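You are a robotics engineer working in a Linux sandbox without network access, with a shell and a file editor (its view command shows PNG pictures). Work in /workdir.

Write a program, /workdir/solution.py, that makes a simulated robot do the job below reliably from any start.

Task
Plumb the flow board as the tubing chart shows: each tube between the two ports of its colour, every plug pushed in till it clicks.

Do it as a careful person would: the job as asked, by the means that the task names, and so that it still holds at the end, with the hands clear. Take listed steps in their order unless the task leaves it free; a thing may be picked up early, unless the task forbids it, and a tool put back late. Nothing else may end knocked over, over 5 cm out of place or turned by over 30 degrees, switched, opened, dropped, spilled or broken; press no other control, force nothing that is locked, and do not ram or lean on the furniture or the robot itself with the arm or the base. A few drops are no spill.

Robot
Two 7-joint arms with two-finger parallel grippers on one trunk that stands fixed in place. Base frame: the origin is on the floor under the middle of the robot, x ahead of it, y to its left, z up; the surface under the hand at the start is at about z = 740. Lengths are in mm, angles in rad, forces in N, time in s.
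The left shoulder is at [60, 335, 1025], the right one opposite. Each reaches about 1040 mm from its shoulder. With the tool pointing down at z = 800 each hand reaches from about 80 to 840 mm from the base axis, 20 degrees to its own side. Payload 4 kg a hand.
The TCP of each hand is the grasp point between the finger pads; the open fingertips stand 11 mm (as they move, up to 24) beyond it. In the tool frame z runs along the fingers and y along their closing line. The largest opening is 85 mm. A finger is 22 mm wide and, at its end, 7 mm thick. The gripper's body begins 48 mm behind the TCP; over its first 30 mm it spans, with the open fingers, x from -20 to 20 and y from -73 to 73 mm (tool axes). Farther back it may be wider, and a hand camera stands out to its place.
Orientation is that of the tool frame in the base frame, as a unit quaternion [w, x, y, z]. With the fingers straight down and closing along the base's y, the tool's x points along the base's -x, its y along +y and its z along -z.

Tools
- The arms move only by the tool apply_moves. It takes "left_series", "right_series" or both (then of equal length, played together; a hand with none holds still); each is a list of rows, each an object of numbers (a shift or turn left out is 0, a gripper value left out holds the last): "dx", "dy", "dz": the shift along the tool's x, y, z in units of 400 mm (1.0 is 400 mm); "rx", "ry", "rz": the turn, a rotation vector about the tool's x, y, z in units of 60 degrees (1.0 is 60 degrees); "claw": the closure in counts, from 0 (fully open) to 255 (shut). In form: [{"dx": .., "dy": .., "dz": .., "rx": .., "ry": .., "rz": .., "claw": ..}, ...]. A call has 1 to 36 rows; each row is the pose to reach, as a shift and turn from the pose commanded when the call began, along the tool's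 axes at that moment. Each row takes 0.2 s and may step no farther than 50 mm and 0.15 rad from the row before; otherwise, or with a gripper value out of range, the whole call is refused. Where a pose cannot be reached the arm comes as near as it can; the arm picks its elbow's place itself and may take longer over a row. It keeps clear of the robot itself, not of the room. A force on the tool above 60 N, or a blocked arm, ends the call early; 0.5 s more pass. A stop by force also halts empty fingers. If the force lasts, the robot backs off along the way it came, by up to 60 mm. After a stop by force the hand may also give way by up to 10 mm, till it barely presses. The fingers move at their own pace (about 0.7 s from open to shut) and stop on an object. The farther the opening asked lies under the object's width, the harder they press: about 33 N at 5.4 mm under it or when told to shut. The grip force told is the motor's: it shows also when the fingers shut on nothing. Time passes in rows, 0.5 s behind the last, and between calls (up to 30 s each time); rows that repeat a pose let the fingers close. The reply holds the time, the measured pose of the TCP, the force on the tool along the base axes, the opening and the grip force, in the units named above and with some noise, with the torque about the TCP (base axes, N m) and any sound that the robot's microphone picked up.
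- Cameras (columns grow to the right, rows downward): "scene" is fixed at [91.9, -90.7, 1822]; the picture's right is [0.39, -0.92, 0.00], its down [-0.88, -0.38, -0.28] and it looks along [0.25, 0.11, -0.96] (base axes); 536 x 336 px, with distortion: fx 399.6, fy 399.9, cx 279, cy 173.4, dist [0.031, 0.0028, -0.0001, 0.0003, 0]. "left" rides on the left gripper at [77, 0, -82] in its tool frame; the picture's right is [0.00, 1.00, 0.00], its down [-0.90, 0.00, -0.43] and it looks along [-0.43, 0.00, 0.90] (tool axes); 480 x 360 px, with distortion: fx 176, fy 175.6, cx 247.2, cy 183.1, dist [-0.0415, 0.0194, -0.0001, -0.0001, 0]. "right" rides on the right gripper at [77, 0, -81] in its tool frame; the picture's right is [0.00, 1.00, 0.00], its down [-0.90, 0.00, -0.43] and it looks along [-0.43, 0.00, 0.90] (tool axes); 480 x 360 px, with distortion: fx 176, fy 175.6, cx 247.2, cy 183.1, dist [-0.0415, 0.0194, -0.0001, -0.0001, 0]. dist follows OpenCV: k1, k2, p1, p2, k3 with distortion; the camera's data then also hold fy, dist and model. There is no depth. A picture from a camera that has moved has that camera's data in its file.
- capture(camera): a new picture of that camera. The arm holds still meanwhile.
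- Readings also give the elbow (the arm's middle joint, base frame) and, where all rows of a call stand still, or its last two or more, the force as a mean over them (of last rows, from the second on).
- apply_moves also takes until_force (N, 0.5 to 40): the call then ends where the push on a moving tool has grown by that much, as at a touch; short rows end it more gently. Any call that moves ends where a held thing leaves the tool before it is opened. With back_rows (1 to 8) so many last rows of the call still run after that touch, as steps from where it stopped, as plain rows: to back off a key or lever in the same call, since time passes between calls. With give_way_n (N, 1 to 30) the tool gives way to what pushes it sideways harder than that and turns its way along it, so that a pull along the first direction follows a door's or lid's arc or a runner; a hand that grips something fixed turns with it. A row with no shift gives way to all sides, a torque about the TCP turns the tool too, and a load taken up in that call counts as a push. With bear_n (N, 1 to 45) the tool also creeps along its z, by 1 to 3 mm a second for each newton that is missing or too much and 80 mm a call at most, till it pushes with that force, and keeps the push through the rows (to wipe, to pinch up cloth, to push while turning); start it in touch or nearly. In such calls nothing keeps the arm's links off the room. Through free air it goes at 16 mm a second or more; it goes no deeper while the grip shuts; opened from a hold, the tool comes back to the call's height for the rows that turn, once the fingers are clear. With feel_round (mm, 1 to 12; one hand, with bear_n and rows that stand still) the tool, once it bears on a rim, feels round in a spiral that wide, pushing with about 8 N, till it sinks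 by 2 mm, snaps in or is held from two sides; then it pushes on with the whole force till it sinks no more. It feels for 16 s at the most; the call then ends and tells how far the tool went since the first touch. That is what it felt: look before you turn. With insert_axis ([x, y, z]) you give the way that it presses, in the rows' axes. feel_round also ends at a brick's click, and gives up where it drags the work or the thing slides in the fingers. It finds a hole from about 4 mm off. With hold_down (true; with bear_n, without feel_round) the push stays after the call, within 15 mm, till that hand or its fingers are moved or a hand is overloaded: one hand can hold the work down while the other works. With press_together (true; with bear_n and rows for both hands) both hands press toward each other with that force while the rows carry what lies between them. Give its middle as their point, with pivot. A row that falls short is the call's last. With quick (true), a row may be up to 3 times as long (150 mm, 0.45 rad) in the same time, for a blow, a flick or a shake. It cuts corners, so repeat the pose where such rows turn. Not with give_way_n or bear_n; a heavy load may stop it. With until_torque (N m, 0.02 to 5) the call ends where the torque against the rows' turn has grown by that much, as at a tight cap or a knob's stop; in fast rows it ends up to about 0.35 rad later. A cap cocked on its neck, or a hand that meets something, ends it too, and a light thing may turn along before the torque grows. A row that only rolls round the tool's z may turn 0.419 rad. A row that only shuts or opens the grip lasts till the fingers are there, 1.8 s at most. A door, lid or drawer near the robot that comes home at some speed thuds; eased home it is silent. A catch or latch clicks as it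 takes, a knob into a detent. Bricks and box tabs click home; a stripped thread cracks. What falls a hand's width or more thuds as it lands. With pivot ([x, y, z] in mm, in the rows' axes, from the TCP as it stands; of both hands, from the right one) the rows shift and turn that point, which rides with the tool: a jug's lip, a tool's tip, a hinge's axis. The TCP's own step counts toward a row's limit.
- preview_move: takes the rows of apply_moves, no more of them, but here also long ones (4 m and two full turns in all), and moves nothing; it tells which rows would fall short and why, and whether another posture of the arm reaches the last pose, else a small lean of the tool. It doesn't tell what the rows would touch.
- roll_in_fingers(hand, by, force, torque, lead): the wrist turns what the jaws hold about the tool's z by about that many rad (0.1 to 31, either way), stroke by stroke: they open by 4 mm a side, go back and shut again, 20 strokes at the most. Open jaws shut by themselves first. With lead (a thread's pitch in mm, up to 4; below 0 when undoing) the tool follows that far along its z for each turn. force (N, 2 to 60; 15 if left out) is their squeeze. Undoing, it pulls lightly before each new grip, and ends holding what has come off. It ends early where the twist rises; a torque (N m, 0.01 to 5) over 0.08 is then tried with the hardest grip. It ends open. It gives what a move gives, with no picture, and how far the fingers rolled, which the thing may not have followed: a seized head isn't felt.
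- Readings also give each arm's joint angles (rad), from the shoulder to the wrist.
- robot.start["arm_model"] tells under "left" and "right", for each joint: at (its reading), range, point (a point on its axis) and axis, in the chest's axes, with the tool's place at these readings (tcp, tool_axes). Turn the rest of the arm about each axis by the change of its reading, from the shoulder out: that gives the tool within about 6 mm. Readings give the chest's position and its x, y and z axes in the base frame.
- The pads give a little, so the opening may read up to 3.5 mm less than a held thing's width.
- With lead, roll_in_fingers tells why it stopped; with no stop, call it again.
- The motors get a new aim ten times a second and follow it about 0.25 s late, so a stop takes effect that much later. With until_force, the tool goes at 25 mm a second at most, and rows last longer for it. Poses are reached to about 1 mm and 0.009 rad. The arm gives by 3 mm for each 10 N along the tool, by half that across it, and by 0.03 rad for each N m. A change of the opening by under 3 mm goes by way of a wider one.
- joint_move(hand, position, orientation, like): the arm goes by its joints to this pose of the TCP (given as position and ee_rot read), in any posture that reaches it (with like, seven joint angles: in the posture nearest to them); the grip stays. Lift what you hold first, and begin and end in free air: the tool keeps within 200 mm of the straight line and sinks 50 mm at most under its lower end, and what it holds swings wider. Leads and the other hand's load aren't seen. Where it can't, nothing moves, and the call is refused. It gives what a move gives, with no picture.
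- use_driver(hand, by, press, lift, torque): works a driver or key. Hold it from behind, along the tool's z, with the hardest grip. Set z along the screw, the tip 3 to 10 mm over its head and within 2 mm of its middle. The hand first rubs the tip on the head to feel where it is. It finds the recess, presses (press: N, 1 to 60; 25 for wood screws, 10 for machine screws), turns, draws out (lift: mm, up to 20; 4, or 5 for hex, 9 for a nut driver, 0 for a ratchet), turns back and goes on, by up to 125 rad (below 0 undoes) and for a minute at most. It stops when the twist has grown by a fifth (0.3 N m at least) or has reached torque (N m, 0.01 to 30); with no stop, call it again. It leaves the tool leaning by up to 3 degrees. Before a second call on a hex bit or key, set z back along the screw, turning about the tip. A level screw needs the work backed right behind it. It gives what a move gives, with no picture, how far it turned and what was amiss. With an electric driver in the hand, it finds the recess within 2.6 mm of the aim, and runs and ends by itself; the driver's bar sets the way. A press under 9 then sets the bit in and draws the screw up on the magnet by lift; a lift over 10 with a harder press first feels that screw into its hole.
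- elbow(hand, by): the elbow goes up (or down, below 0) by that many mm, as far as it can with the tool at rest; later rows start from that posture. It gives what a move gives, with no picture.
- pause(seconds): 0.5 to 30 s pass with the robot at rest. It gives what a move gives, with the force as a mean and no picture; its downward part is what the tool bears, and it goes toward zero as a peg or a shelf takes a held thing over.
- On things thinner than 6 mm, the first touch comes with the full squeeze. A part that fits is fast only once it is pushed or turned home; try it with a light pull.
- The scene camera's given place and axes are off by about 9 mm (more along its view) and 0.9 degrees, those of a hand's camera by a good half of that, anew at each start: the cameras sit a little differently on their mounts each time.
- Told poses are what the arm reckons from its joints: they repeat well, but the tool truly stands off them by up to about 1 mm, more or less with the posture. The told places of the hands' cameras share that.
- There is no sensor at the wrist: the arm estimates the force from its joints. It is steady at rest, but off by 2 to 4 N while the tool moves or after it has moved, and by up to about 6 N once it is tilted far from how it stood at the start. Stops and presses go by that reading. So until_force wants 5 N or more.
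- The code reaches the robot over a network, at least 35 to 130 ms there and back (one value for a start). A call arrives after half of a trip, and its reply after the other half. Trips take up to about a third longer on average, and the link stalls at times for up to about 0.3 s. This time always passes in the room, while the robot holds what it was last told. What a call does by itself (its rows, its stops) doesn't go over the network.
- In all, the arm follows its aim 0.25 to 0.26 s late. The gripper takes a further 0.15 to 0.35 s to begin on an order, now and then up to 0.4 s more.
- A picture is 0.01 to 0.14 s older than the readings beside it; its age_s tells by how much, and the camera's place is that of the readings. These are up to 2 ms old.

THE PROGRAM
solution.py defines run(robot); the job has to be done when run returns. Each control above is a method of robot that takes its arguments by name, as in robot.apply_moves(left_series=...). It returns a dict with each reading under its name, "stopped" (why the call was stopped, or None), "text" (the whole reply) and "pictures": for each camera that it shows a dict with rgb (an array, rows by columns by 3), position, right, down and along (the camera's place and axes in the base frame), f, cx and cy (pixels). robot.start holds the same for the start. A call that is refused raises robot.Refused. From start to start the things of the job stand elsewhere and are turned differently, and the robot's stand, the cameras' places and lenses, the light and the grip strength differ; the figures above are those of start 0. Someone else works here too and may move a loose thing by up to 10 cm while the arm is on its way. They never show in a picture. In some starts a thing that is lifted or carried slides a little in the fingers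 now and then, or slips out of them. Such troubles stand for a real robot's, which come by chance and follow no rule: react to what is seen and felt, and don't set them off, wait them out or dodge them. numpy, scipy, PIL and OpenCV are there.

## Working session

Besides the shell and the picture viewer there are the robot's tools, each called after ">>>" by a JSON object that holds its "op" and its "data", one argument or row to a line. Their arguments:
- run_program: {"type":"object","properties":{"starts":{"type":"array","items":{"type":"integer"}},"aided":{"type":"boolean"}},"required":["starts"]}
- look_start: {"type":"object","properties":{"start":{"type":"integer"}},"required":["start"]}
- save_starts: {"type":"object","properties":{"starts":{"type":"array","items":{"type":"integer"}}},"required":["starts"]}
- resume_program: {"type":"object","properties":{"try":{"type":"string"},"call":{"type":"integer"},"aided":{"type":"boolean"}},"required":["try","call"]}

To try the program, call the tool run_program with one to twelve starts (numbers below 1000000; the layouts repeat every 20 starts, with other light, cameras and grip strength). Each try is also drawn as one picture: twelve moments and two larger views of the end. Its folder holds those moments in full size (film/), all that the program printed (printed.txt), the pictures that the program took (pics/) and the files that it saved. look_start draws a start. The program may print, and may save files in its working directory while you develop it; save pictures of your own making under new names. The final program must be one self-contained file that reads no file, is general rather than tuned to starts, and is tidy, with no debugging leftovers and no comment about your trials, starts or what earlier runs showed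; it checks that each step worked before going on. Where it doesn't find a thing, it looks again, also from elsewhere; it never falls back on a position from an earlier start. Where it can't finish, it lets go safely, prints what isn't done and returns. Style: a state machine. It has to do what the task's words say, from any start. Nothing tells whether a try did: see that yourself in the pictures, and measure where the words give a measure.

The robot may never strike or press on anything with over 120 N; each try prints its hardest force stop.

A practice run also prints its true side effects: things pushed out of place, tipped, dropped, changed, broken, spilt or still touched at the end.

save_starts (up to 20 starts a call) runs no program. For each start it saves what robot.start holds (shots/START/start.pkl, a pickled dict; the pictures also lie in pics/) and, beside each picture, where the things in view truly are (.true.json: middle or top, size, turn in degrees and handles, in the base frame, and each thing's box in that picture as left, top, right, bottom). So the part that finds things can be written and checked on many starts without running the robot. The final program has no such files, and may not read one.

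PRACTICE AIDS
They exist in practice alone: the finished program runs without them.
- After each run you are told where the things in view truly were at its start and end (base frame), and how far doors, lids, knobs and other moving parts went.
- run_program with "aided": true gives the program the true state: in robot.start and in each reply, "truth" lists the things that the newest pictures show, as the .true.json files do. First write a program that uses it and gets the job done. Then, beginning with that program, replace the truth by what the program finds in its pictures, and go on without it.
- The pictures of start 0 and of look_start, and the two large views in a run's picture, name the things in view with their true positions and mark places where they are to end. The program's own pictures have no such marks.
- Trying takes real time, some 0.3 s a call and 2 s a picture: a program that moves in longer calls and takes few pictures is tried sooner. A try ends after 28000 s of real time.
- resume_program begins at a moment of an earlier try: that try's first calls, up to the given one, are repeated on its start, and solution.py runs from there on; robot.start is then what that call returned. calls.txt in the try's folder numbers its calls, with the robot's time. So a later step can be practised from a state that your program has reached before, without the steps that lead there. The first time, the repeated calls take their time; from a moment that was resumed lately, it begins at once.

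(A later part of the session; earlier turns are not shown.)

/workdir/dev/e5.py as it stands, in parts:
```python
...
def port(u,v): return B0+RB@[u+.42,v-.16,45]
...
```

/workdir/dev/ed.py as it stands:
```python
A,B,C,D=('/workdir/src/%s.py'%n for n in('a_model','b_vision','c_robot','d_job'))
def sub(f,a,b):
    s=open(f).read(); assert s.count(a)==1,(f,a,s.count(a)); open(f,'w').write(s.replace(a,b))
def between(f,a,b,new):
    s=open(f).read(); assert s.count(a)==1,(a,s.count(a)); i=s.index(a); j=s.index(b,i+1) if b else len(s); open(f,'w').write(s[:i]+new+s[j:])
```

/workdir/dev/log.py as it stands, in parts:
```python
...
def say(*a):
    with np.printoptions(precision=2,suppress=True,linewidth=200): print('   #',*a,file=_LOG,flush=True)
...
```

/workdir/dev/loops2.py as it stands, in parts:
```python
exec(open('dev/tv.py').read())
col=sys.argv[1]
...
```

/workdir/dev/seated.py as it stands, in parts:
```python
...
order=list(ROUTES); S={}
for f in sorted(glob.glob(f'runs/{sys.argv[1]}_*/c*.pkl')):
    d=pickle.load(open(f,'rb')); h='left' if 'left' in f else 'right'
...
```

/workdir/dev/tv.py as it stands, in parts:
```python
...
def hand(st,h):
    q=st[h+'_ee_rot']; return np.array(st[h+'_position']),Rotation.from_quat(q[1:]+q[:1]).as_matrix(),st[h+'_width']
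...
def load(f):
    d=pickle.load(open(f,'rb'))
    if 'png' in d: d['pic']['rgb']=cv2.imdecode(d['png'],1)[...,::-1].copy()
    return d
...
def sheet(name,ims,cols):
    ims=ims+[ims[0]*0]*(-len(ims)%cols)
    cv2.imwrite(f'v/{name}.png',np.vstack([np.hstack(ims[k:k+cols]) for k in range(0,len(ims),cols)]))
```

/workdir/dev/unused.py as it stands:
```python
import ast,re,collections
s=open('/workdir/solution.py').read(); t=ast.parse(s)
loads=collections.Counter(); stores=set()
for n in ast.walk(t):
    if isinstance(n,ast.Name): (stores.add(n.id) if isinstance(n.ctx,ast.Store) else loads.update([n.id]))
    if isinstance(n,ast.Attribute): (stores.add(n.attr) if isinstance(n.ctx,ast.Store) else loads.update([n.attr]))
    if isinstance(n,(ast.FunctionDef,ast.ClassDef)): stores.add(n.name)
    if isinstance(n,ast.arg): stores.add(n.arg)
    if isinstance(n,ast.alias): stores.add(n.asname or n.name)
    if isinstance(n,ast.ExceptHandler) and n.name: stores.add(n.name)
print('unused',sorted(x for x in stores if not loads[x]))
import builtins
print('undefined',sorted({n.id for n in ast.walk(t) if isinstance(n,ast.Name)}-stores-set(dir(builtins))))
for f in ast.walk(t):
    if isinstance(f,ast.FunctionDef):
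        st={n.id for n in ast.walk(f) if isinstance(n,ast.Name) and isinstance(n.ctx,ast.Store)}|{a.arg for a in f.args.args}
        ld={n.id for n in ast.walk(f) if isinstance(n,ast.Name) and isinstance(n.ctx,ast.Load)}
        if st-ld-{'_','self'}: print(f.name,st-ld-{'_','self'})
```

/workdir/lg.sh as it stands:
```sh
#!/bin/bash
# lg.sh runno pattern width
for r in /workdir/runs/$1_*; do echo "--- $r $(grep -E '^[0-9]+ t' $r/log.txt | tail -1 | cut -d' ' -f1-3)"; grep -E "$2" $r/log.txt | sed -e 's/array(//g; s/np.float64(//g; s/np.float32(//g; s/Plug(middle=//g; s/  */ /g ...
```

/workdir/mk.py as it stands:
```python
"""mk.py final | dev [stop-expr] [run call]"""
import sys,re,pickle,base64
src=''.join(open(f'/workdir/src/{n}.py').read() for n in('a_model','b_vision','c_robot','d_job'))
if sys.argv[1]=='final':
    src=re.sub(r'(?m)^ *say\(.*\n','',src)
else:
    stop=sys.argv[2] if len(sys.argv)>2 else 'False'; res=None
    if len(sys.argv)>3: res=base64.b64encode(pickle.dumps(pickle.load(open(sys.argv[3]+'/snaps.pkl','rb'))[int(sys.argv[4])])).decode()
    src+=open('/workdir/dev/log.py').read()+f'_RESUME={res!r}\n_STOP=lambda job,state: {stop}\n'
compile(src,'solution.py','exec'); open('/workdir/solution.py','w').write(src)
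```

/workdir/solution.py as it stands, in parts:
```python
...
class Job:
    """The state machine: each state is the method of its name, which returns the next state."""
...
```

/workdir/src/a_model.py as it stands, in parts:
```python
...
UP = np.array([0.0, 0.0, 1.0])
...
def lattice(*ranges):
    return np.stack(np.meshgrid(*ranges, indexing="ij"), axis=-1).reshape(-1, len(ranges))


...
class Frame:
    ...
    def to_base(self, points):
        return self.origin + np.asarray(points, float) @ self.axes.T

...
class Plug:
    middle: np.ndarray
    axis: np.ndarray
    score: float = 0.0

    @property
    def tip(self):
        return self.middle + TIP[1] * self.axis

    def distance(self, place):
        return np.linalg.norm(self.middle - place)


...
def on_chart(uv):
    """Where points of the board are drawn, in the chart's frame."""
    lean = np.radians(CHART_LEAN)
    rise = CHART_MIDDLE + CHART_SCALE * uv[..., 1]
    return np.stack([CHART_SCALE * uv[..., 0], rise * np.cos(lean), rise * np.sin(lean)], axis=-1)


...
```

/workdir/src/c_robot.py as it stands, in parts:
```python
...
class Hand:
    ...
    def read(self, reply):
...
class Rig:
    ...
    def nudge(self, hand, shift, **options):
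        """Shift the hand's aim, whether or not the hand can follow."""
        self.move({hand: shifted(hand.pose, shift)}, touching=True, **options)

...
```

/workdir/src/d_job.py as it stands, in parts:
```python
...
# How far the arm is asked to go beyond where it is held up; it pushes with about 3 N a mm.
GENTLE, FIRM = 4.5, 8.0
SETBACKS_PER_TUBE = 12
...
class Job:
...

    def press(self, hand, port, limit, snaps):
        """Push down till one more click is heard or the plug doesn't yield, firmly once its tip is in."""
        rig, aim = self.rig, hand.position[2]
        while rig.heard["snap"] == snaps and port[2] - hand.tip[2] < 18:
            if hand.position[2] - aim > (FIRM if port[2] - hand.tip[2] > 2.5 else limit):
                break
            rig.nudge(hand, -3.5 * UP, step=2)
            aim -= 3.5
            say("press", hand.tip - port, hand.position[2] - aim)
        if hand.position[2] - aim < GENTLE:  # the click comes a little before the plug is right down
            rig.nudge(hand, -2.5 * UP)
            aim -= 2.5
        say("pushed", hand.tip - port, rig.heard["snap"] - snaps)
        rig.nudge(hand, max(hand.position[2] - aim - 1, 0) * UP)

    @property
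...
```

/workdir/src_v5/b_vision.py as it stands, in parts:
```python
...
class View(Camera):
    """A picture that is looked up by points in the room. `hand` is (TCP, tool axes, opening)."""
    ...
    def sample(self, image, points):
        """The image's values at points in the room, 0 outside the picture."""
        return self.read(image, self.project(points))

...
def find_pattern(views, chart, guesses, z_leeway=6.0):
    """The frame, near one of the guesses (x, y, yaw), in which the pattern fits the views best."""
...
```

```bash
cd /workdir && ./lg.sh 028 "^==|^!!|pushed|heard|stopped| g[1-9][0-9] .*(xx)" 250
```

```text
--- /workdir/runs/028_start31 407 t668.4 r663
== CHECK red after call 319
330 t556.1 r504 moves | R [357.1, -144.5, 821.5] h-70 r0 l40 F[2, -2, -3] w13.6 g29 q[0.2, 0.7, 0.3, 2.1, -1.0, 1.0, -0.3] ['heard: pop']
!! check: no plug is to be seen in cell out
== CHOOSE_TUBE black after call 346
== UNPLUG black after call 346
352 t585.0 r536 moves | L [302.9, -36.9, 834.6] h70 r0 l40 F[1, -1, -1] w13.6 g32 q[0.4, 0.6, -0.1, 2.1, -1.3, 0.6, -0.6] ['heard: pop']
== CATCH black after call 354
== PLUG_IN black after call 366
377 t627.2 r604 moves | R [356.8, -142.8, 813.6] h-70 r0 l41 F[0, 1, 12] w13.9 g32 q[0.2, 0.7, 0.3, 2.1, -1.1, 1.0, -0.2] ['heard: snap']
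 # pushed [ -0.27 1. -10.29] 1
== PLUG_IN black after call 381
== SEEK_BOARD black after call 383
== PLUG_IN black after call 385
395 t654.5 r650 moves | L [301.7, -37.2, 814.0] h70 r-0 l40 F[-2, 3, 8] w13.6 g32 q[0.4, 0.7, -0.2, 2.2, -1.3, 0.6, -0.5] ['heard: snap']
 # pushed [ -0.53 0.06 -10.34] 1
== CHOOSE_TUBE black after call 399
== CHECK black after call 399
== FINISH black after call 403
!! All tubes are plumbed as the chart shows.
```

```bash
cd /workdir && cat > dev/x_pop2.py <<'E'

_chk=Job.check
def _exp(self):
    self.rig.heard['pop']=1
    return _chk(self)
Job.check=_exp
E
python mk.py dev False runs/026_start31 319 && cat dev/x_pop2.py >> solution.py
```

```text
(no output)
```

>>> {"op": "resume_program", "data": {
  "try": "runs/026_start31",
  "call": 319,
  "aided": true
}}

```text
start 31: the program ran to its end; ended at 739 s after 133 calls; force stops 0; side effects: none; picture: runs/029_start31/film.png
truly, at the start (base frame, mm): red tube middle [403.0, -228.0, 743.0]; red tube plug middle [307.0, -206.0, 747.0], turned 95.0 degrees; red tube plug middle [316.0, -272.0, 747.0], turned 95.0 degrees; yellow tube middle [512.0, -303.0, 743.0]; yellow tube plug middle [511.0, -145.0, 747.0], turned -3.0 degrees; yellow tube plug middle [506.0, -460.0, 747.0], turned -8.0 degrees; blue tube middle [432.0, -382.0, 743.0]; blue tube plug middle [336.0, -359.0, 747.0], turned 95.0 degrees; blue tube plug middle [345.0, -425.0, 747.0], turned 93.0 degrees; green tube middle [456.0, 338.0, 743.0]; green tube plug middle [373.0, 389.0, 747.0], turned 76.0 degrees; green tube plug middle [359.0, 324.0, 747.0], turned 76.0 degrees; black tube middle [379.0, 225.0, 743.0]; black tube plug middle [291.0, 267.0, 747.0], turned 83.0 degrees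; black tube plug middle [284.0, 201.0, 747.0], turned 83.0 degrees; flow board middle [365.0, -4.0, 762.0], turned -88.0 degrees
truly, at the end (base frame, mm): red tube middle [365.0, 108.0, 815.0]; red tube plug middle [392.0, 137.0, 795.0], turned 91.0 degrees; red tube plug middle [330.0, 72.0, 795.0], turned -73.0 degrees; yellow tube middle [349.0, 78.0, 798.0]; yellow tube plug middle [376.0, 73.0, 795.0], turned 49.0 degrees; yellow tube plug middle [378.0, 27.0, 796.0], turned -43.0 degrees; blue tube middle [400.0, 38.0, 806.0]; blue tube plug middle [332.0, 26.0, 795.0], turned 88.0 degrees; blue tube plug middle [426.0, -22.0, 795.0], turned -72.0 degrees; green tube middle [376.0, -161.0, 846.0]; green tube plug middle [353.0, -89.0, 795.0], turned 71.0 degrees; green tube plug middle [429.0, -147.0, 795.0], turned -95.0 degrees; black tube middle [317.0, -114.0, 877.0]; black tube plug middle [299.0, -46.0, 795.0], turned 73.0 degrees; black tube plug middle [354.0, -134.0, 795.0], turned -94.0 degrees; flow board middle [365.0, -4.0, 762.0], turned -88.0 degrees
All tubes are plumbed as the chart shows.
```

```bash
cd /workdir && ./lg.sh 029 "^==|^!!|pushed|heard|stopped" 330 | sed 's/ q\[[^]]*\]//'
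```

```text
--- /workdir/runs/029_start31 452 t739.1 r233
== CHECK red after call 319
== PRESS_AGAIN red after call 323
 # pushed [ -0.69 0.19 -10.13] 0
341 t572.6 r42 moves | R [334.1, 62.4, 813.9] h-70 r0 l40 F[2, 0, -1] w13.6 g32 ['stopped in row 1 (right hand): the held thing left the tool; the commanded pose is now the measured one']
 # pushed [ 0.01 0.6 -10.75] 0
 # pushed [ 0.04 -1. -14.17] 0
 # pushed [ -0.05 0.2 -10.36] 0
 # pushed [ -0.54 0.16 -10.32] 0
 # pushed [ 0.3 0.22 -10.09] 0
 # pushed [ -0.38 0.02 -10.2 ] 0
 # pushed [ 0.3 0.19 -10.1 ] 0
 # pushed [ -0.47 0.11 -10.22] 0
 # pushed [ 0.07 0.04 -10.13] 0
== CHECK black after call 444
== FINISH black after call 448
!! All tubes are plumbed as the chart shows.
```

```bash
cd /workdir && rm -rf src_v6 && cp -r src src_v6 && python mk.py final && python dev/unused.py && grep -nE "say\(|truth|open\(|pickle" solution.py; wc -l solution.py; md5sum solution.py
```

```text
unused ['_', 'catch', 'check', 'choose_tube', 'find_board', 'finish', 'pick_up', 'plug_in', 'press_again', 'put_down', 'recover', 'run', 'seek_board', 'swap', 'unplug']
undefined []
1404 solution.py
f6c8966c42ff34e5eccf3dcc05781325  solution.py
```

>>> {"op": "run_program", "data": {
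  "starts": [100,101,102,103,104,105,106,107,108,109]
}}

```text
start 100: the program ran to its end; ended at 564 s after 305 calls; force stops 0; side effects: none; picture: runs/030_start100/film.png
truly, at the start (base frame, mm): red tube middle [447.0, -254.0, 743.0]; red tube plug middle [359.0, -200.0, 747.0], turned 69.0 degrees; red tube plug middle [364.0, -244.0, 747.0], turned 137.0 degrees; yellow tube middle [515.0, -214.0, 743.0]; yellow tube plug middle [484.0, -60.0, 747.0], turned 8.0 degrees; yellow tube plug middle [546.0, -369.0, 747.0], turned -172.0 degrees; blue tube middle [442.0, -314.0, 743.0]; blue tube plug middle [345.0, -321.0, 747.0], turned 111.0 degrees; blue tube plug middle [369.0, -378.0, 747.0], turned 109.0 degrees; green tube middle [369.0, 415.0, 743.0]; black tube middle [392.0, 268.0, 743.0]; tubing chart middle [682.0, 28.0, 873.0], turned -102.0 degrees; flow board middle [330.0, 41.0, 762.0], turned -90.0 degrees
truly, at the end (base frame, mm): red tube middle [327.0, 173.0, 879.0]; red tube plug middle [361.0, 181.0, 795.0], turned 100.0 degrees; red tube plug middle [298.0, 119.0, 796.0], turned -70.0 degrees; yellow tube middle [302.0, 125.0, 819.0]; yellow tube plug middle [344.0, 118.0, 795.0], turned 83.0 degrees; yellow tube plug middle [344.0, 72.0, 795.0], turned -70.0 degrees; blue tube middle [368.0, 89.0, 810.0]; blue tube plug middle [297.0, 72.0, 795.0], turned 96.0 degrees; blue tube plug middle [390.0, 21.0, 795.0], turned -71.0 degrees; green tube middle [344.0, -107.0, 872.0]; green tube plug middle [315.0, -44.0, 795.0], turned 71.0 degrees; green tube plug middle [390.0, -104.0, 795.0], turned -95.0 degrees; black tube middle [279.0, -68.0, 877.0]; black tube plug middle [262.0, 1.0, 797.0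], turned 71.0 degrees; black tube plug middle [315.0, -89.0, 795.0], turned -95.0 degrees; flow board middle [330.0, 41.0, 762.0], turned -90.0 degrees
All tubes are plumbed as the chart shows.

start 101: the program ran to its end; ended at 623 s after 347 calls; force stops 0; side effects: none; picture: runs/030_start101/film.png
truly, at the start (base frame, mm): red tube middle [532.0, -277.0, 744.0]; red tube plug middle [441.0, -242.0, 747.0], turned -94.0 degrees; red tube plug middle [439.0, -306.0, 747.0], turned -75.0 degrees; yellow tube middle [577.0, -278.0, 744.0]; yellow tube plug middle [537.0, -125.0, 747.0], turned 15.0 degrees; yellow tube plug middle [610.0, -432.0, 747.0], turned -167.0 degrees; blue tube middle [392.0, -321.0, 742.0]; blue tube plug middle [292.0, -294.0, 747.0], turned 118.0 degrees; blue tube plug middle [328.0, -350.0, 747.0], turned 122.0 degrees; green tube middle [416.0, 403.0, 743.0]; green tube plug middle [323.0, 433.0, 747.0], turned 90.0 degrees; green tube plug middle [326.0, 367.0, 747.0], turned 90.0 degrees; black tube middle [505.0, 244.0, 743.0]; black tube plug middle [414.0, 280.0, 747.0], turned 86.0 degrees; black tube plug middle [412.0, 214.0, 747.0], turned 86.0 degrees; flow board middle [392.0, -3.0, 762.0], turned -89.0 degrees
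truly, at the end (base frame, mm): red tube middle [425.0, 83.0, 850.0]; red tube plug middle [420.0, 138.0, 795.0], turned 83.0 degrees; red tube plug middle [358.0, 73.0, 796.0], turned -70.0 degrees; yellow tube middle [373.0, 89.0, 822.0]; yellow tube plug middle [404.0, 74.0, 795.0], turned 77.0 degrees; yellow tube plug middle [405.0, 28.0, 796.0], turned -70.0 degrees; blue tube middle [419.0, 24.0, 809.0]; blue tube plug middle [358.0, 27.0, 796.0], turned 13.0 degrees; blue tube plug middle [452.0, -22.0, 795.0], turned -69.0 degrees; green tube middle [411.0, -148.0, 874.0]; green tube plug middle [378.0, -88.0, 795.0], turned 69.0 degrees; green tube plug middle [455.0, -147.0, 795.0], turned -87.0 degrees; black tube middle [316.0, -111.0, 804.0]; black tube plug middle [379.0, -133.0, 795.0], turned -68.0 degrees; black tube plug middle [325.0, -45.0, 795.0], turned 158.0 degrees; flow board middle [392.0, -3.0, 762.0], turned -89.0 degrees
catch (black): the hanging plug isn't to be seen
All tubes are plumbed as the chart shows.

start 102: the program ran to its end; ended at 654 s after 362 calls; force stops 0; side effects: none; picture: runs/030_start102/film.png
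truly, at the start (base frame, mm): red tube middle [559.0, -309.0, 744.0]; red tube plug middle [463.0, -290.0, 747.0], turned 98.0 degrees; red tube plug middle [473.0, -355.0, 747.0], turned 103.0 degrees; yellow tube middle [576.0, -371.0, 743.0]; yellow tube plug middle [573.0, -213.0, 747.0], turned 89.0 degrees; yellow tube plug middle [579.0, -529.0, 747.0], turned 178.0 degrees; blue tube middle [479.0, -414.0, 743.0]; blue tube plug middle [392.0, -371.0, 747.0], turned 81.0 degrees; blue tube plug middle [384.0, -436.0, 747.0], turned 81.0 degrees; green tube middle [555.0, 361.0, 743.0]; green tube plug middle [458.0, 367.0, 747.0], turned 104.0 degrees; green tube plug middle [476.0, 304.0, 747.0], turned 104.0 degrees; black tube middle [524.0, 244.0, 743.0]; black tube plug middle [427.0, 255.0, 747.0], turned 101.0 degrees; black tube plug middle [442.0, 191.0, 747.0], turned 101.0 degrees; flow board middle [439.0, -67.0, 762.0], turned -94.0 degrees
truly, at the end (base frame, mm): red tube middle [484.0, 23.0, 814.0]; red tube plug middle [478.0, 71.0, 795.0], turned 70.0 degrees; red tube plug middle [411.0, 13.0, 795.0], turned -69.0 degrees; yellow tube middle [445.0, -54.0, 849.0]; yellow tube plug middle [457.0, 10.0, 795.0], turned 117.0 degrees; yellow tube plug middle [454.0, -37.0, 795.0], turned -115.0 degrees; blue tube middle [480.0, -26.0, 806.0]; blue tube plug middle [408.0, -34.0, 795.0], turned 91.0 degrees; blue tube plug middle [498.0, -90.0, 795.0], turned -72.0 degrees; green tube middle [448.0, -212.0, 874.0]; green tube plug middle [419.0, -150.0, 795.0], turned 71.0 degrees; green tube plug middle [490.0, -215.0, 795.0], turned -92.0 degrees; black tube middle [393.0, -166.0, 879.0]; black tube plug middle [369.0, -102.0, 795.0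], turned 71.0 degrees; black tube plug middle [416.0, -195.0, 795.0], turned -80.0 degrees; tubing chart middle [726.0, -170.0, 873.0], turned -93.0 degrees
pick_up (yellow): the plug slipped from the right hand
All tubes are plumbed as the chart shows.

start 103: the program ran to its end; ended at 558 s after 312 calls; force stops 0; side effects: none; picture: runs/030_start103/film.png
truly, at the start (base frame, mm): red tube middle [410.0, -332.0, 743.0]; red tube plug middle [312.0, -330.0, 747.0], turned 107.0 degrees; red tube plug middle [333.0, -392.0, 747.0], turned 106.0 degrees; yellow tube middle [472.0, -330.0, 743.0]; yellow tube plug middle [486.0, -173.0, 747.0], turned -8.0 degrees; yellow tube plug middle [456.0, -488.0, 747.0], turned -4.0 degrees; blue tube middle [452.0, -465.0, 746.0]; blue tube plug middle [400.0, -421.0, 747.0], turned 89.0 degrees; blue tube plug middle [401.0, -487.0, 747.0], turned 88.0 degrees; green tube middle [447.0, 288.0, 743.0]; green tube plug middle [364.0, 340.0, 747.0], turned 76.0 degrees; green tube plug middle [350.0, 275.0, 747.0], turned 76.0 degrees; black tube middle [443.0, 189.0, 743.0]; black tube plug middle [346.0, 198.0, 747.0], turned 102.0 degrees; black tube plug middle [362.0, 134.0, 747.0], turned 103.0 degrees; tubing chart middle [640.0, -125.0, 873.0], turned -80.0 degrees
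truly, at the end (base frame, mm): red tube middle [384.0, -18.0, 833.0]; red tube plug middle [376.0, 29.0, 795.0], turned 92.0 degrees; red tube plug middle [308.0, -28.0, 795.0], turned -71.0 degrees; yellow tube middle [312.0, -19.0, 821.0]; yellow tube plug middle [354.0, -32.0, 795.0], turned 54.0 degrees; yellow tube plug middle [350.0, -78.0, 795.0], turned -45.0 degrees; blue tube middle [377.0, -80.0, 819.0]; blue tube plug middle [304.0, -75.0, 795.0], turned 27.0 degrees; blue tube plug middle [393.0, -132.0, 795.0], turned -70.0 degrees; green tube middle [341.0, -254.0, 875.0]; green tube plug middle [313.0, -191.0, 795.0], turned 71.0 degrees; green tube plug middle [383.0, -257.0, 795.0], turned -88.0 degrees; black tube middle [280.0, -210.0, 878.0]; black tube plug middle [264.0, -142.0, 795.0], turned 71.0 degrees; black tube plug middle [309.0, -236.0, 795.0], turned -93.0 degrees; flow board middle [335.0, -108.0, 762.0], turned -95.0 degrees
All tubes are plumbed as the chart shows.

start 104: the program ran to its end; ended at 579 s after 327 calls; force stops 0; side effects: none; picture: runs/030_start104/film.png
truly, at the start (base frame, mm): red tube middle [494.0, -227.0, 744.0]; red tube plug middle [396.0, -233.0, 747.0], turned 110.0 degrees; red tube plug middle [423.0, -293.0, 747.0], turned -172.0 degrees; yellow tube middle [542.0, -231.0, 743.0]; yellow tube plug middle [554.0, -74.0, 747.0], turned -4.0 degrees; yellow tube plug middle [525.0, -388.0, 747.0], turned 168.0 degrees; blue tube middle [393.0, -307.0, 743.0]; blue tube plug middle [296.0, -319.0, 747.0], turned 114.0 degrees; blue tube plug middle [325.0, -378.0, 747.0], turned 114.0 degrees; green tube middle [447.0, 356.0, 743.0]; green tube plug middle [365.0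, 408.0, 747.0], turned 76.0 degrees; green tube plug middle [350.0, 344.0, 747.0], turned 76.0 degrees; black tube middle [477.0, 209.0, 743.0]; black tube plug middle [399.0, 269.0, 747.0], turned 70.0 degrees; black tube plug middle [379.0, 206.0, 747.0], turned 75.0 degrees; tubing chart middle [684.0, -6.0, 873.0], turned -88.0 degrees
truly, at the end (base frame, mm): red tube middle [375.0, 115.0, 880.0]; red tube plug middle [403.0, 134.0, 795.0], turned 91.0 degrees; red tube plug middle [347.0, 65.0, 795.0], turned -70.0 degrees; yellow tube middle [364.0, 84.0, 812.0]; yellow tube plug middle [393.0, 70.0, 795.0], turned 73.0 degrees; yellow tube plug middle [398.0, 24.0, 795.0], turned -70.0 degrees; blue tube middle [424.0, 39.0, 806.0]; blue tube plug middle [352.0, 19.0, 795.0], turned 98.0 degrees; blue tube plug middle [450.0, -22.0, 795.0], turned -70.0 degrees; green tube middle [389.0, -165.0, 821.0]; green tube plug middle [462.0, -146.0, 795.0], turned -51.0 degrees; green tube plug middle [381.0, -95.0, 796.0], turned 70.0 degrees; black tube middle [390.0, -73.0, 809.0]; black tube plug middle [324.0, -55.0, 795.0], turned 70.0 degrees; black tube plug middle [386.0, -139.0, 795.0], turned -98.0 degrees; flow board middle [388.0, -8.0, 762.0], turned -84.0 degrees
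All tubes are plumbed as the chart shows.

start 105: the program ran to its end; ended at 720 s after 399 calls; force stops 0; side effects: none; picture: runs/030_start105/film.png
truly, at the start (base frame, mm): red tube middle [510.0, -291.0, 743.0]; red tube plug middle [439.0, -224.0, 747.0], turned 64.0 degrees; red tube plug middle [413.0, -284.0, 747.0], turned 65.0 degrees; yellow tube middle [635.0, -298.0, 744.0]; yellow tube plug middle [648.0, -140.0, 747.0], turned -8.0 degrees; yellow tube plug middle [624.0, -455.0, 747.0], turned -107.0 degrees; blue tube middle [634.0, -349.0, 743.0]; blue tube plug middle [538.0, -320.0, 747.0], turned 92.0 degrees; blue tube plug middle [546.0, -391.0, 747.0], turned 93.0 degrees; green tube middle [563.0, 444.0, 743.0]; green tube plug middle [466.0, 430.0, 747.0], turned 116.0 degrees; green tube plug middle [497.0, 372.0, 747.0], turned 116.0 degrees; black tube middle [615.0, 306.0, 743.0]; black tube plug middle [517.0, 297.0, 747.0], turned 113.0 degrees; black tube plug middle [545.0, 237.0, 747.0], turned 113.0 degrees; flow board middle [486.0, 8.0, 762.0], turned -87.0 degrees
truly, at the end (base frame, mm): red tube middle [507.0, 113.0, 804.0]; red tube plug middle [509.0, 150.0, 795.0], turned 74.0 degrees; red tube plug middle [449.0, 84.0, 795.0], turned -4.0 degrees; yellow tube middle [460.0, 91.0, 806.0]; yellow tube plug middle [495.0, 86.0, 795.0], turned 76.0 degrees; yellow tube plug middle [496.0, 40.0, 796.0], turned -66.0 degrees; blue tube middle [516.0, 46.0, 803.0]; blue tube plug middle [451.0, 37.0, 796.0], turned 87.0 degrees; blue tube plug middle [547.0, -9.0, 795.0], turned -15.0 degrees; green tube middle [479.0, -148.0, 820.0]; green tube plug middle [552.0, -134.0, 795.0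], turned -53.0 degrees; green tube plug middle [474.0, -77.0, 796.0], turned 70.0 degrees; black tube middle [476.0, -61.0, 800.0]; black tube plug middle [419.0, -35.0, 795.0], turned 8.0 degrees; black tube plug middle [477.0, -122.0, 795.0], turned -85.0 degrees; flow board middle [486.0, 8.0, 762.0], turned -87.0 degrees
plug_in (red): the plug didn't click in the port 'injector 1'
plug_in (red): the plug didn't click in the port 'injector 1'
All tubes are plumbed as the chart shows.

start 106: the program ran to its end; ended at 612 s after 340 calls; force stops 0; side effects: none; picture: runs/030_start106/film.png
truly, at the start (base frame, mm): red tube middle [406.0, -253.0, 743.0]; red tube plug middle [313.0, -221.0, 747.0], turned 89.0 degrees; red tube plug middle [314.0, -287.0, 747.0], turned 88.0 degrees; yellow tube middle [580.0, -179.0, 743.0]; yellow tube plug middle [548.0, -24.0, 747.0], turned 8.0 degrees; yellow tube plug middle [611.0, -334.0, 747.0], turned -172.0 degrees; blue tube middle [466.0, -331.0, 743.0]; blue tube plug middle [407.0, -253.0, 747.0], turned 144.0 degrees; blue tube plug middle [371.0, -309.0, 747.0], turned 54.0 degrees; green tube middle [385.0, 357.0, 743.0]; green tube plug middle [289.0, 375.0, 747.0], turned 97.0 degrees; green tube plug middle [299.0, 310.0, 747.0], turned 97.0 degrees; black tube middle [502.0, 276.0, 743.0]; black tube plug middle [404.0, 273.0, 747.0], turned 110.0 degrees; black tube plug middle [428.0, 212.0, 747.0], turned 110.0 degrees; flow board middle [371.0, -7.0, 762.0], turned -93.0 degrees
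truly, at the end (base frame, mm): red tube middle [374.0, 124.0, 879.0]; red tube plug middle [410.0, 131.0, 795.0], turned 96.0 degrees; red tube plug middle [343.0, 72.0, 796.0], turned -70.0 degrees; yellow tube middle [345.0, 74.0, 825.0]; yellow tube plug middle [389.0, 69.0, 795.0], turned 90.0 degrees; yellow tube plug middle [386.0, 23.0, 796.0], turned -68.0 degrees; blue tube middle [411.0, 35.0, 810.0]; blue tube plug middle [340.0, 25.0, 795.0], turned 92.0 degrees; blue tube plug middle [430.0, -31.0, 795.0], turned -70.0 degrees; green tube middle [357.0, -160.0, 862.0]; green tube plug middle [422.0, -156.0, 795.0], turned -46.0 degrees; green tube plug middle [351.0, -91.0, 795.0], turned 70.0 degrees; black tube middle [304.0, -119.0, 870.0]; black tube plug middle [301.0, -43.0, 796.0], turned 70.0 degrees; black tube plug middle [348.0, -137.0, 795.0], turned -87.0 degrees; tubing chart middle [710.0, 78.0, 873.0], turned -101.0 degrees
pick_up (blue): the plug slipped from the right hand
All tubes are plumbed as the chart shows.

start 107: the program ran to its end; ended at 517 s after 307 calls; force stops 0; side effects: none; picture: runs/030_start107/film.png
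truly, at the start (base frame, mm): red tube middle [559.0, -226.0, 744.0]; red tube plug middle [462.0, -247.0, 747.0], turned 121.0 degrees; red tube plug middle [498.0, -303.0, 747.0], turned 125.0 degrees; yellow tube middle [590.0, -293.0, 743.0]; yellow tube plug middle [575.0, -136.0, 747.0], turned 93.0 degrees; yellow tube plug middle [607.0, -451.0, 747.0], turned -177.0 degrees; blue tube middle [489.0, -344.0, 742.0]; blue tube plug middle [391.0, -315.0, 747.0], turned 98.0 degrees; blue tube plug middle [404.0, -380.0, 747.0], turned 99.0 degrees; green tube middle [534.0, 354.0, 743.0]; green tube plug middle [446.0, 397.0, 747.0], turned 81.0 degrees; green tube plug middle [439.0, 332.0, 747.0], turned 82.0 degrees; black tube middle [438.0, 223.0, 743.0]; black tube plug middle [362.0, 285.0, 747.0], turned 69.0 degrees; black tube plug middle [341.0, 222.0, 747.0], turned 69.0 degrees; flow board middle [429.0, 0.0, 762.0], turned -95.0 degrees
truly, at the end (base frame, mm): red tube middle [400.0, 141.0, 819.0]; red tube plug middle [472.0, 136.0, 795.0], turned -122.0 degrees; red tube plug middle [403.0, 79.0, 796.0], turned 111.0 degrees; yellow tube middle [408.0, 84.0, 823.0]; yellow tube plug middle [449.0, 75.0, 795.0], turned 74.0 degrees; yellow tube plug middle [445.0, 29.0, 796.0], turned -70.0 degrees; blue tube middle [465.0, 35.0, 807.0]; blue tube plug middle [399.0, 33.0, 795.0], turned 59.0 degrees; blue tube plug middle [487.0, -26.0, 795.0], turned -69.0 degrees; green tube middle [430.0, -149.0, 872.0]; green tube plug middle [406.0, -84.0, 795.0], turned 71.0 degrees; green tube plug middle [476.0, -151.0, 795.0], turned -94.0 degrees; black tube middle [372.0, -102.0, 878.0]; black tube plug middle [358.0, -34.0, 795.0], turned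 72.0 degrees; black tube plug middle [402.0, -129.0, 795.0], turned -93.0 degrees; flow board middle [429.0, 0.0, 762.0], turned -95.0 degrees
All tubes are plumbed as the chart shows.

start 108: the program ran to its end; ended at 599 s after 341 calls; force stops 0; side effects: none; picture: runs/030_start108/film.png
truly, at the start (base frame, mm): red tube middle [422.0, -266.0, 743.0]; red tube plug middle [336.0, -219.0, 747.0], turned 79.0 degrees; red tube plug middle [327.0, -284.0, 747.0], turned 78.0 degrees; yellow tube middle [490.0, -226.0, 744.0]; yellow tube plug middle [459.0, -71.0, 747.0], turned 9.0 degrees; yellow tube plug middle [522.0, -381.0, 747.0], turned -86.0 degrees; blue tube middle [502.0, -326.0, 743.0]; blue tube plug middle [413.0, -340.0, 747.0], turned 119.0 degrees; blue tube plug middle [423.0, -388.0, 747.0], turned 109.0 degrees; green tube middle [384.0, 368.0, 743.0]; green tube plug middle [314.0, 437.0, 747.0], turned 63.0 degrees; green tube plug middle [287.0, 377.0, 747.0], turned 63.0 degrees; black tube middle [343.0, 268.0, 743.0]; black tube plug middle [248.0, 291.0, 747.0], turned 94.0 degrees; black tube plug middle [255.0, 226.0, 747.0], turned 94.0 degrees; tubing chart middle [651.0, -28.0, 873.0], turned -80.0 degrees
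truly, at the end (base frame, mm): red tube middle [325.0, 132.0, 881.0]; red tube plug middle [365.0, 147.0, 795.0], turned 94.0 degrees; red tube plug middle [300.0, 84.0, 795.0], turned -69.0 degrees; yellow tube middle [325.0, 101.0, 851.0]; yellow tube plug middle [346.0, 84.0, 795.0], turned 87.0 degrees; yellow tube plug middle [346.0, 37.0, 795.0], turned -86.0 degrees; blue tube middle [317.0, -1.0, 800.0]; blue tube plug middle [392.0, -14.0, 795.0], turned -169.0 degrees; blue tube plug middle [300.0, 38.0, 795.0], turned 65.0 degrees; green tube middle [319.0, -149.0, 850.0]; green tube plug middle [390.0, -139.0, 795.0], turned -46.0 degrees; green tube plug middle [316.0, -78.0, 795.0], turned 72.0 degrees; black tube middle [260.0, -114.0, 859.0]; black tube plug middle [263.0, -32.0, 795.0], turned 71.0 degrees; black tube plug middle [315.0, -123.0, 795.0], turned -103.0 degrees; tubing chart middle [651.0, -28.0, 873.0], turned -80.0 degrees
plug_in (green): the plug didn't click in the port 'cell in'
All tubes are plumbed as the chart shows.

start 109: the program ran to its end; ended at 597 s after 339 calls; force stops 0; side effects: none; picture: runs/030_start109/film.png
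truly, at the start (base frame, mm): red tube middle [476.0, -229.0, 743.0]; red tube plug middle [380.0, -243.0, 747.0], turned 117.0 degrees; red tube plug middle [411.0, -304.0, 747.0], turned -152.0 degrees; yellow tube middle [569.0, -289.0, 743.0]; yellow tube plug middle [525.0, -139.0, 747.0], turned 27.0 degrees; yellow tube plug middle [576.0, -445.0, 747.0], turned -5.0 degrees; blue tube middle [418.0, -319.0, 743.0]; blue tube plug middle [323.0, -344.0, 747.0], turned 122.0 degrees; blue tube plug middle [360.0, -399.0, 747.0], turned 122.0 degrees; green tube middle [493.0, 259.0, 744.0]; green tube plug middle [411.0, 311.0, 747.0], turned 76.0 degrees; green tube plug middle [396.0, 246.0, 747.0], turned 84.0 degrees; black tube middle [417.0, 246.0, 743.0]; black tube plug middle [333.0, 295.0, 747.0], turned 78.0 degrees; black tube plug middle [321.0, 230.0, 747.0], turned 78.0 degrees; flow board middle [371.0, 4.0, 762.0], turned -94.0 degrees
truly, at the end (base frame, mm): red tube middle [378.0, 127.0, 880.0]; red tube plug middle [410.0, 142.0, 795.0], turned 94.0 degrees; red tube plug middle [343.0, 83.0, 795.0], turned -70.0 degrees; yellow tube middle [363.0, 16.0, 829.0]; yellow tube plug middle [386.0, 34.0, 795.0], turned -95.0 degrees; yellow tube plug middle [389.0, 80.0, 796.0], turned 96.0 degrees; blue tube middle [412.0, 50.0, 813.0]; blue tube plug middle [340.0, 37.0, 795.0], turned 99.0 degrees; blue tube plug middle [430.0, -20.0, 795.0], turned -72.0 degrees; green tube middle [416.0, -87.0, 807.0]; green tube plug middle [351.0, -80.0, 795.0], turned 15.0 degrees; green tube plug middle [422.0, -145.0, 795.0], turned -84.0 degrees; black tube middle [318.0, -99.0, 878.0]; black tube plug middle [301.0, -31.0, 795.0], turned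 72.0 degrees; black tube plug middle [348.0, -125.0, 795.0], turned -93.0 degrees; flow board middle [371.0, 4.0, 762.0], turned -94.0 degrees
All tubes are plumbed as the chart shows.
```

```bash
cd /workdir && cp solution.py final_v6.py; ls runs/030_start100 runs/030_start100/pics | head -50 | tr '\n' ' '; echo; sed -n 74,92p runs/030_start100/calls.txt | cut -c1-220; grep -il "press" runs/030_*/calls.txt runs/030_*/printed.txt
```

```text
runs/030_start100: calls.txt film film.png pics printed.txt solution.py  runs/030_start100/pics: 000_left.json 000_left.png 000_right.json 000_right.png 000_scene.json 000_scene.png 001_scene.json 001_scene.png 002_left.json 002_left.png 003_right.json 003_right.png 010_left.json 010_left.png 013_left.json 013_left.png 015_left.json 015_left.png 018_left.json 018_left.png 020_left.json 020_left.png 022_left.json 022_left.png 028_right.json 028_right.png 030_right.json 030_right.png 033_right.json 033_right.png 035_right.json 035_right.png 037_right.json 037_right.png 040_right.json 040_right.png 044_left.json 044_left.png 049_left.json 049_left.png 050_right.json 
74 143.5 s apply_moves
75 145.1 s apply_moves
76 147.3 s apply_moves
77 151.2 s apply_moves
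78 151.3 s capture
79 153.1 s apply_moves
80 154.2 s apply_moves
81 155.2 s apply_moves
82 156.2 s apply_moves
83 157.2 s apply_moves
84 158.1 s apply_moves
85 158.9 s apply_moves
86 164.0 s apply_moves
87 164.9 s apply_moves
88 165.7 s apply_moves
89 166.9 s apply_moves
90 169.0 s apply_moves
91 172.2 s apply_moves
92 173.9 s apply_moves
```

View /workdir/runs/030_start100/film.png

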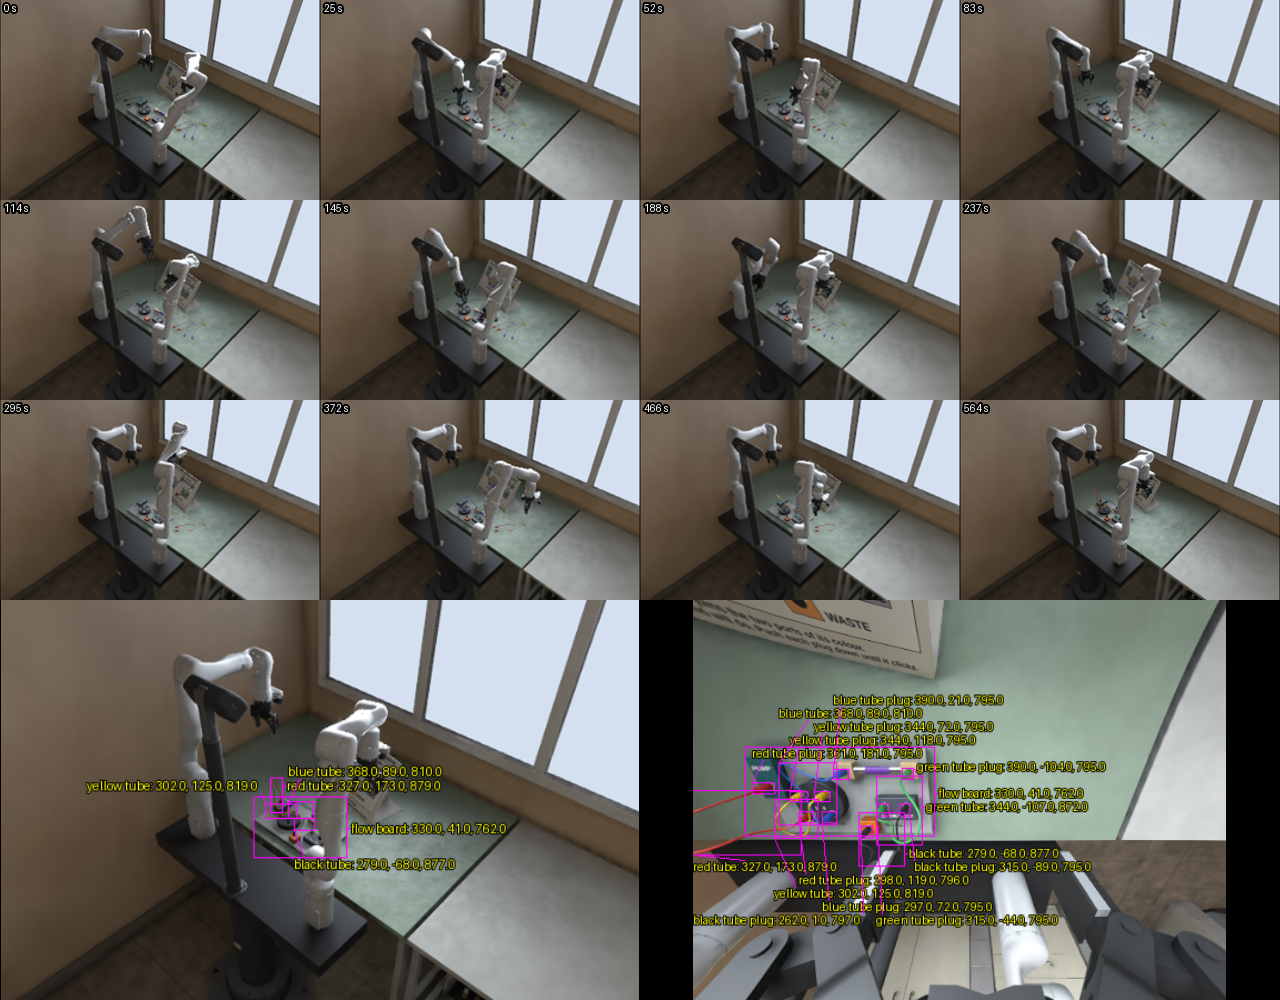

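```bash
cd /workdir && cat runs/030_start100/pics/044_left.json | head -c 400; cat > dev/ends.py <<'E'
exec(open('dev/tv.py').read())
import os
def pv(f):
    j=json.load(open(f[:-4]+'.json')); p={k:(np.array(v) if isinstance(v,list) else v) for k,v in j.items()}; p['rgb']=cv2.imread(f)[...,::-1].copy(); p.setdefault('f',p.get('fx')); return View(p)
ims=[]
for r in sorted(glob.glob(f'runs/{sys.argv[1]}_*')):
    L=sorted(glob.glob(r+'/pics/*_left.png')); R=sorted(glob.glob(r+'/pics/*_right.png'))
    vs=[pv(L[-1]),pv(R[-1])]
    b,q=find_pattern(vs[:1],False,lattice(np.arange(280,541,20),np.arange(-160,121,20),np.arange(-105,-74,10)))
    c=pv(L[8]); x,y,_=b.origin
    ch,q2=find_pattern([c],True,lattice(x+np.arange(110,360,20),y+np.arange(-300,301,20),np.arange(-126,-53,12)))
    uv=lattice(np.arange(115,-115,-1.3),np.arange(-190,190,1.3))[:,::-1].reshape(177,-1,2)
    a=c.sample(c.rgb,ch.to_base(on_chart(uv))); e=vs[0].sample(vs[0].rgb,b.to_base(np.dstack([uv,50+0*uv[...,0]])))
    im=np.vstack([np.clip(z*190/np.percentile(z,80),0,255) for z in(a,e)]).astype(np.uint8)[...,::-1].copy()
    cv2.putText(im,r[9:],(4,170),0,0.5,(0,0,255)); ims.append(im)
sheet('a',ims,5)
E
python dev/ends.py 030
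```

```text
{"position": [393.5, 36.2, 1161.2], "right": [-0.0023, -1.0, -0.0013], "down": [-0.9253, 0.0026, -0.3794], "along": [0.3794, 0.0003, -0.9253], "f": 176.0, "cx": 247.2, "cy": 183.1, "fy": 175.6, "dist": [-0.0415, 0.0194, -0.0001, -0.0001, 0], "model": "radial", "age_s": 0.023}
```

View /workdir/v/a.png

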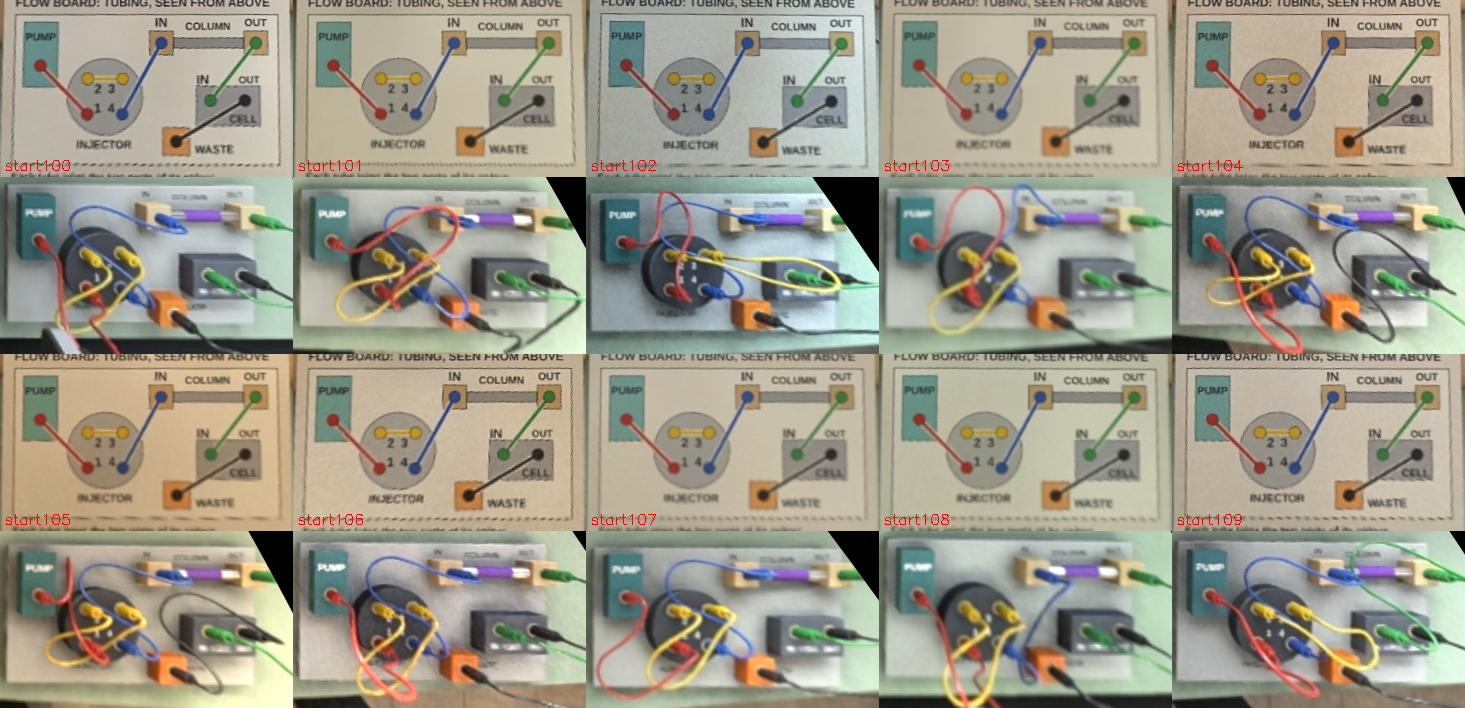

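```bash
cd /workdir && python - <<'E'
exec(open('dev/ed.py').read())
between(D,'''    def press(self, hand, port, limit, snaps):''','''    @property
    def unlatched''','''    def press(self, hand, port, limit, snaps):
        """Push down till the plug doesn't yield: firmly once its tip is in, lightly after the click."""
        rig, aim = self.rig, hand.position[2]
        while hand.position[2] - aim <= limit and port[2] - hand.tip[2] < 18:
            rig.nudge(hand, -3.5 * UP, step=2)
            aim -= 3.5
            say("press", hand.tip - port, hand.position[2] - aim)
            if rig.heard["snap"] > snaps:
                limit = LIGHT
            elif port[2] - hand.tip[2] > 2.5:
                limit = FIRM
        say("pushed", hand.tip - port, rig.heard["snap"] - snaps)
        rig.nudge(hand, max(hand.position[2] - aim - 1, 0) * UP)

''')
sub(D,"GENTLE, FIRM = 4.5, 8.0","LIGHT, GENTLE, FIRM = 3.3, 4.5, 8.0")
E
python mk.py dev False
```

```text
(no output)
```

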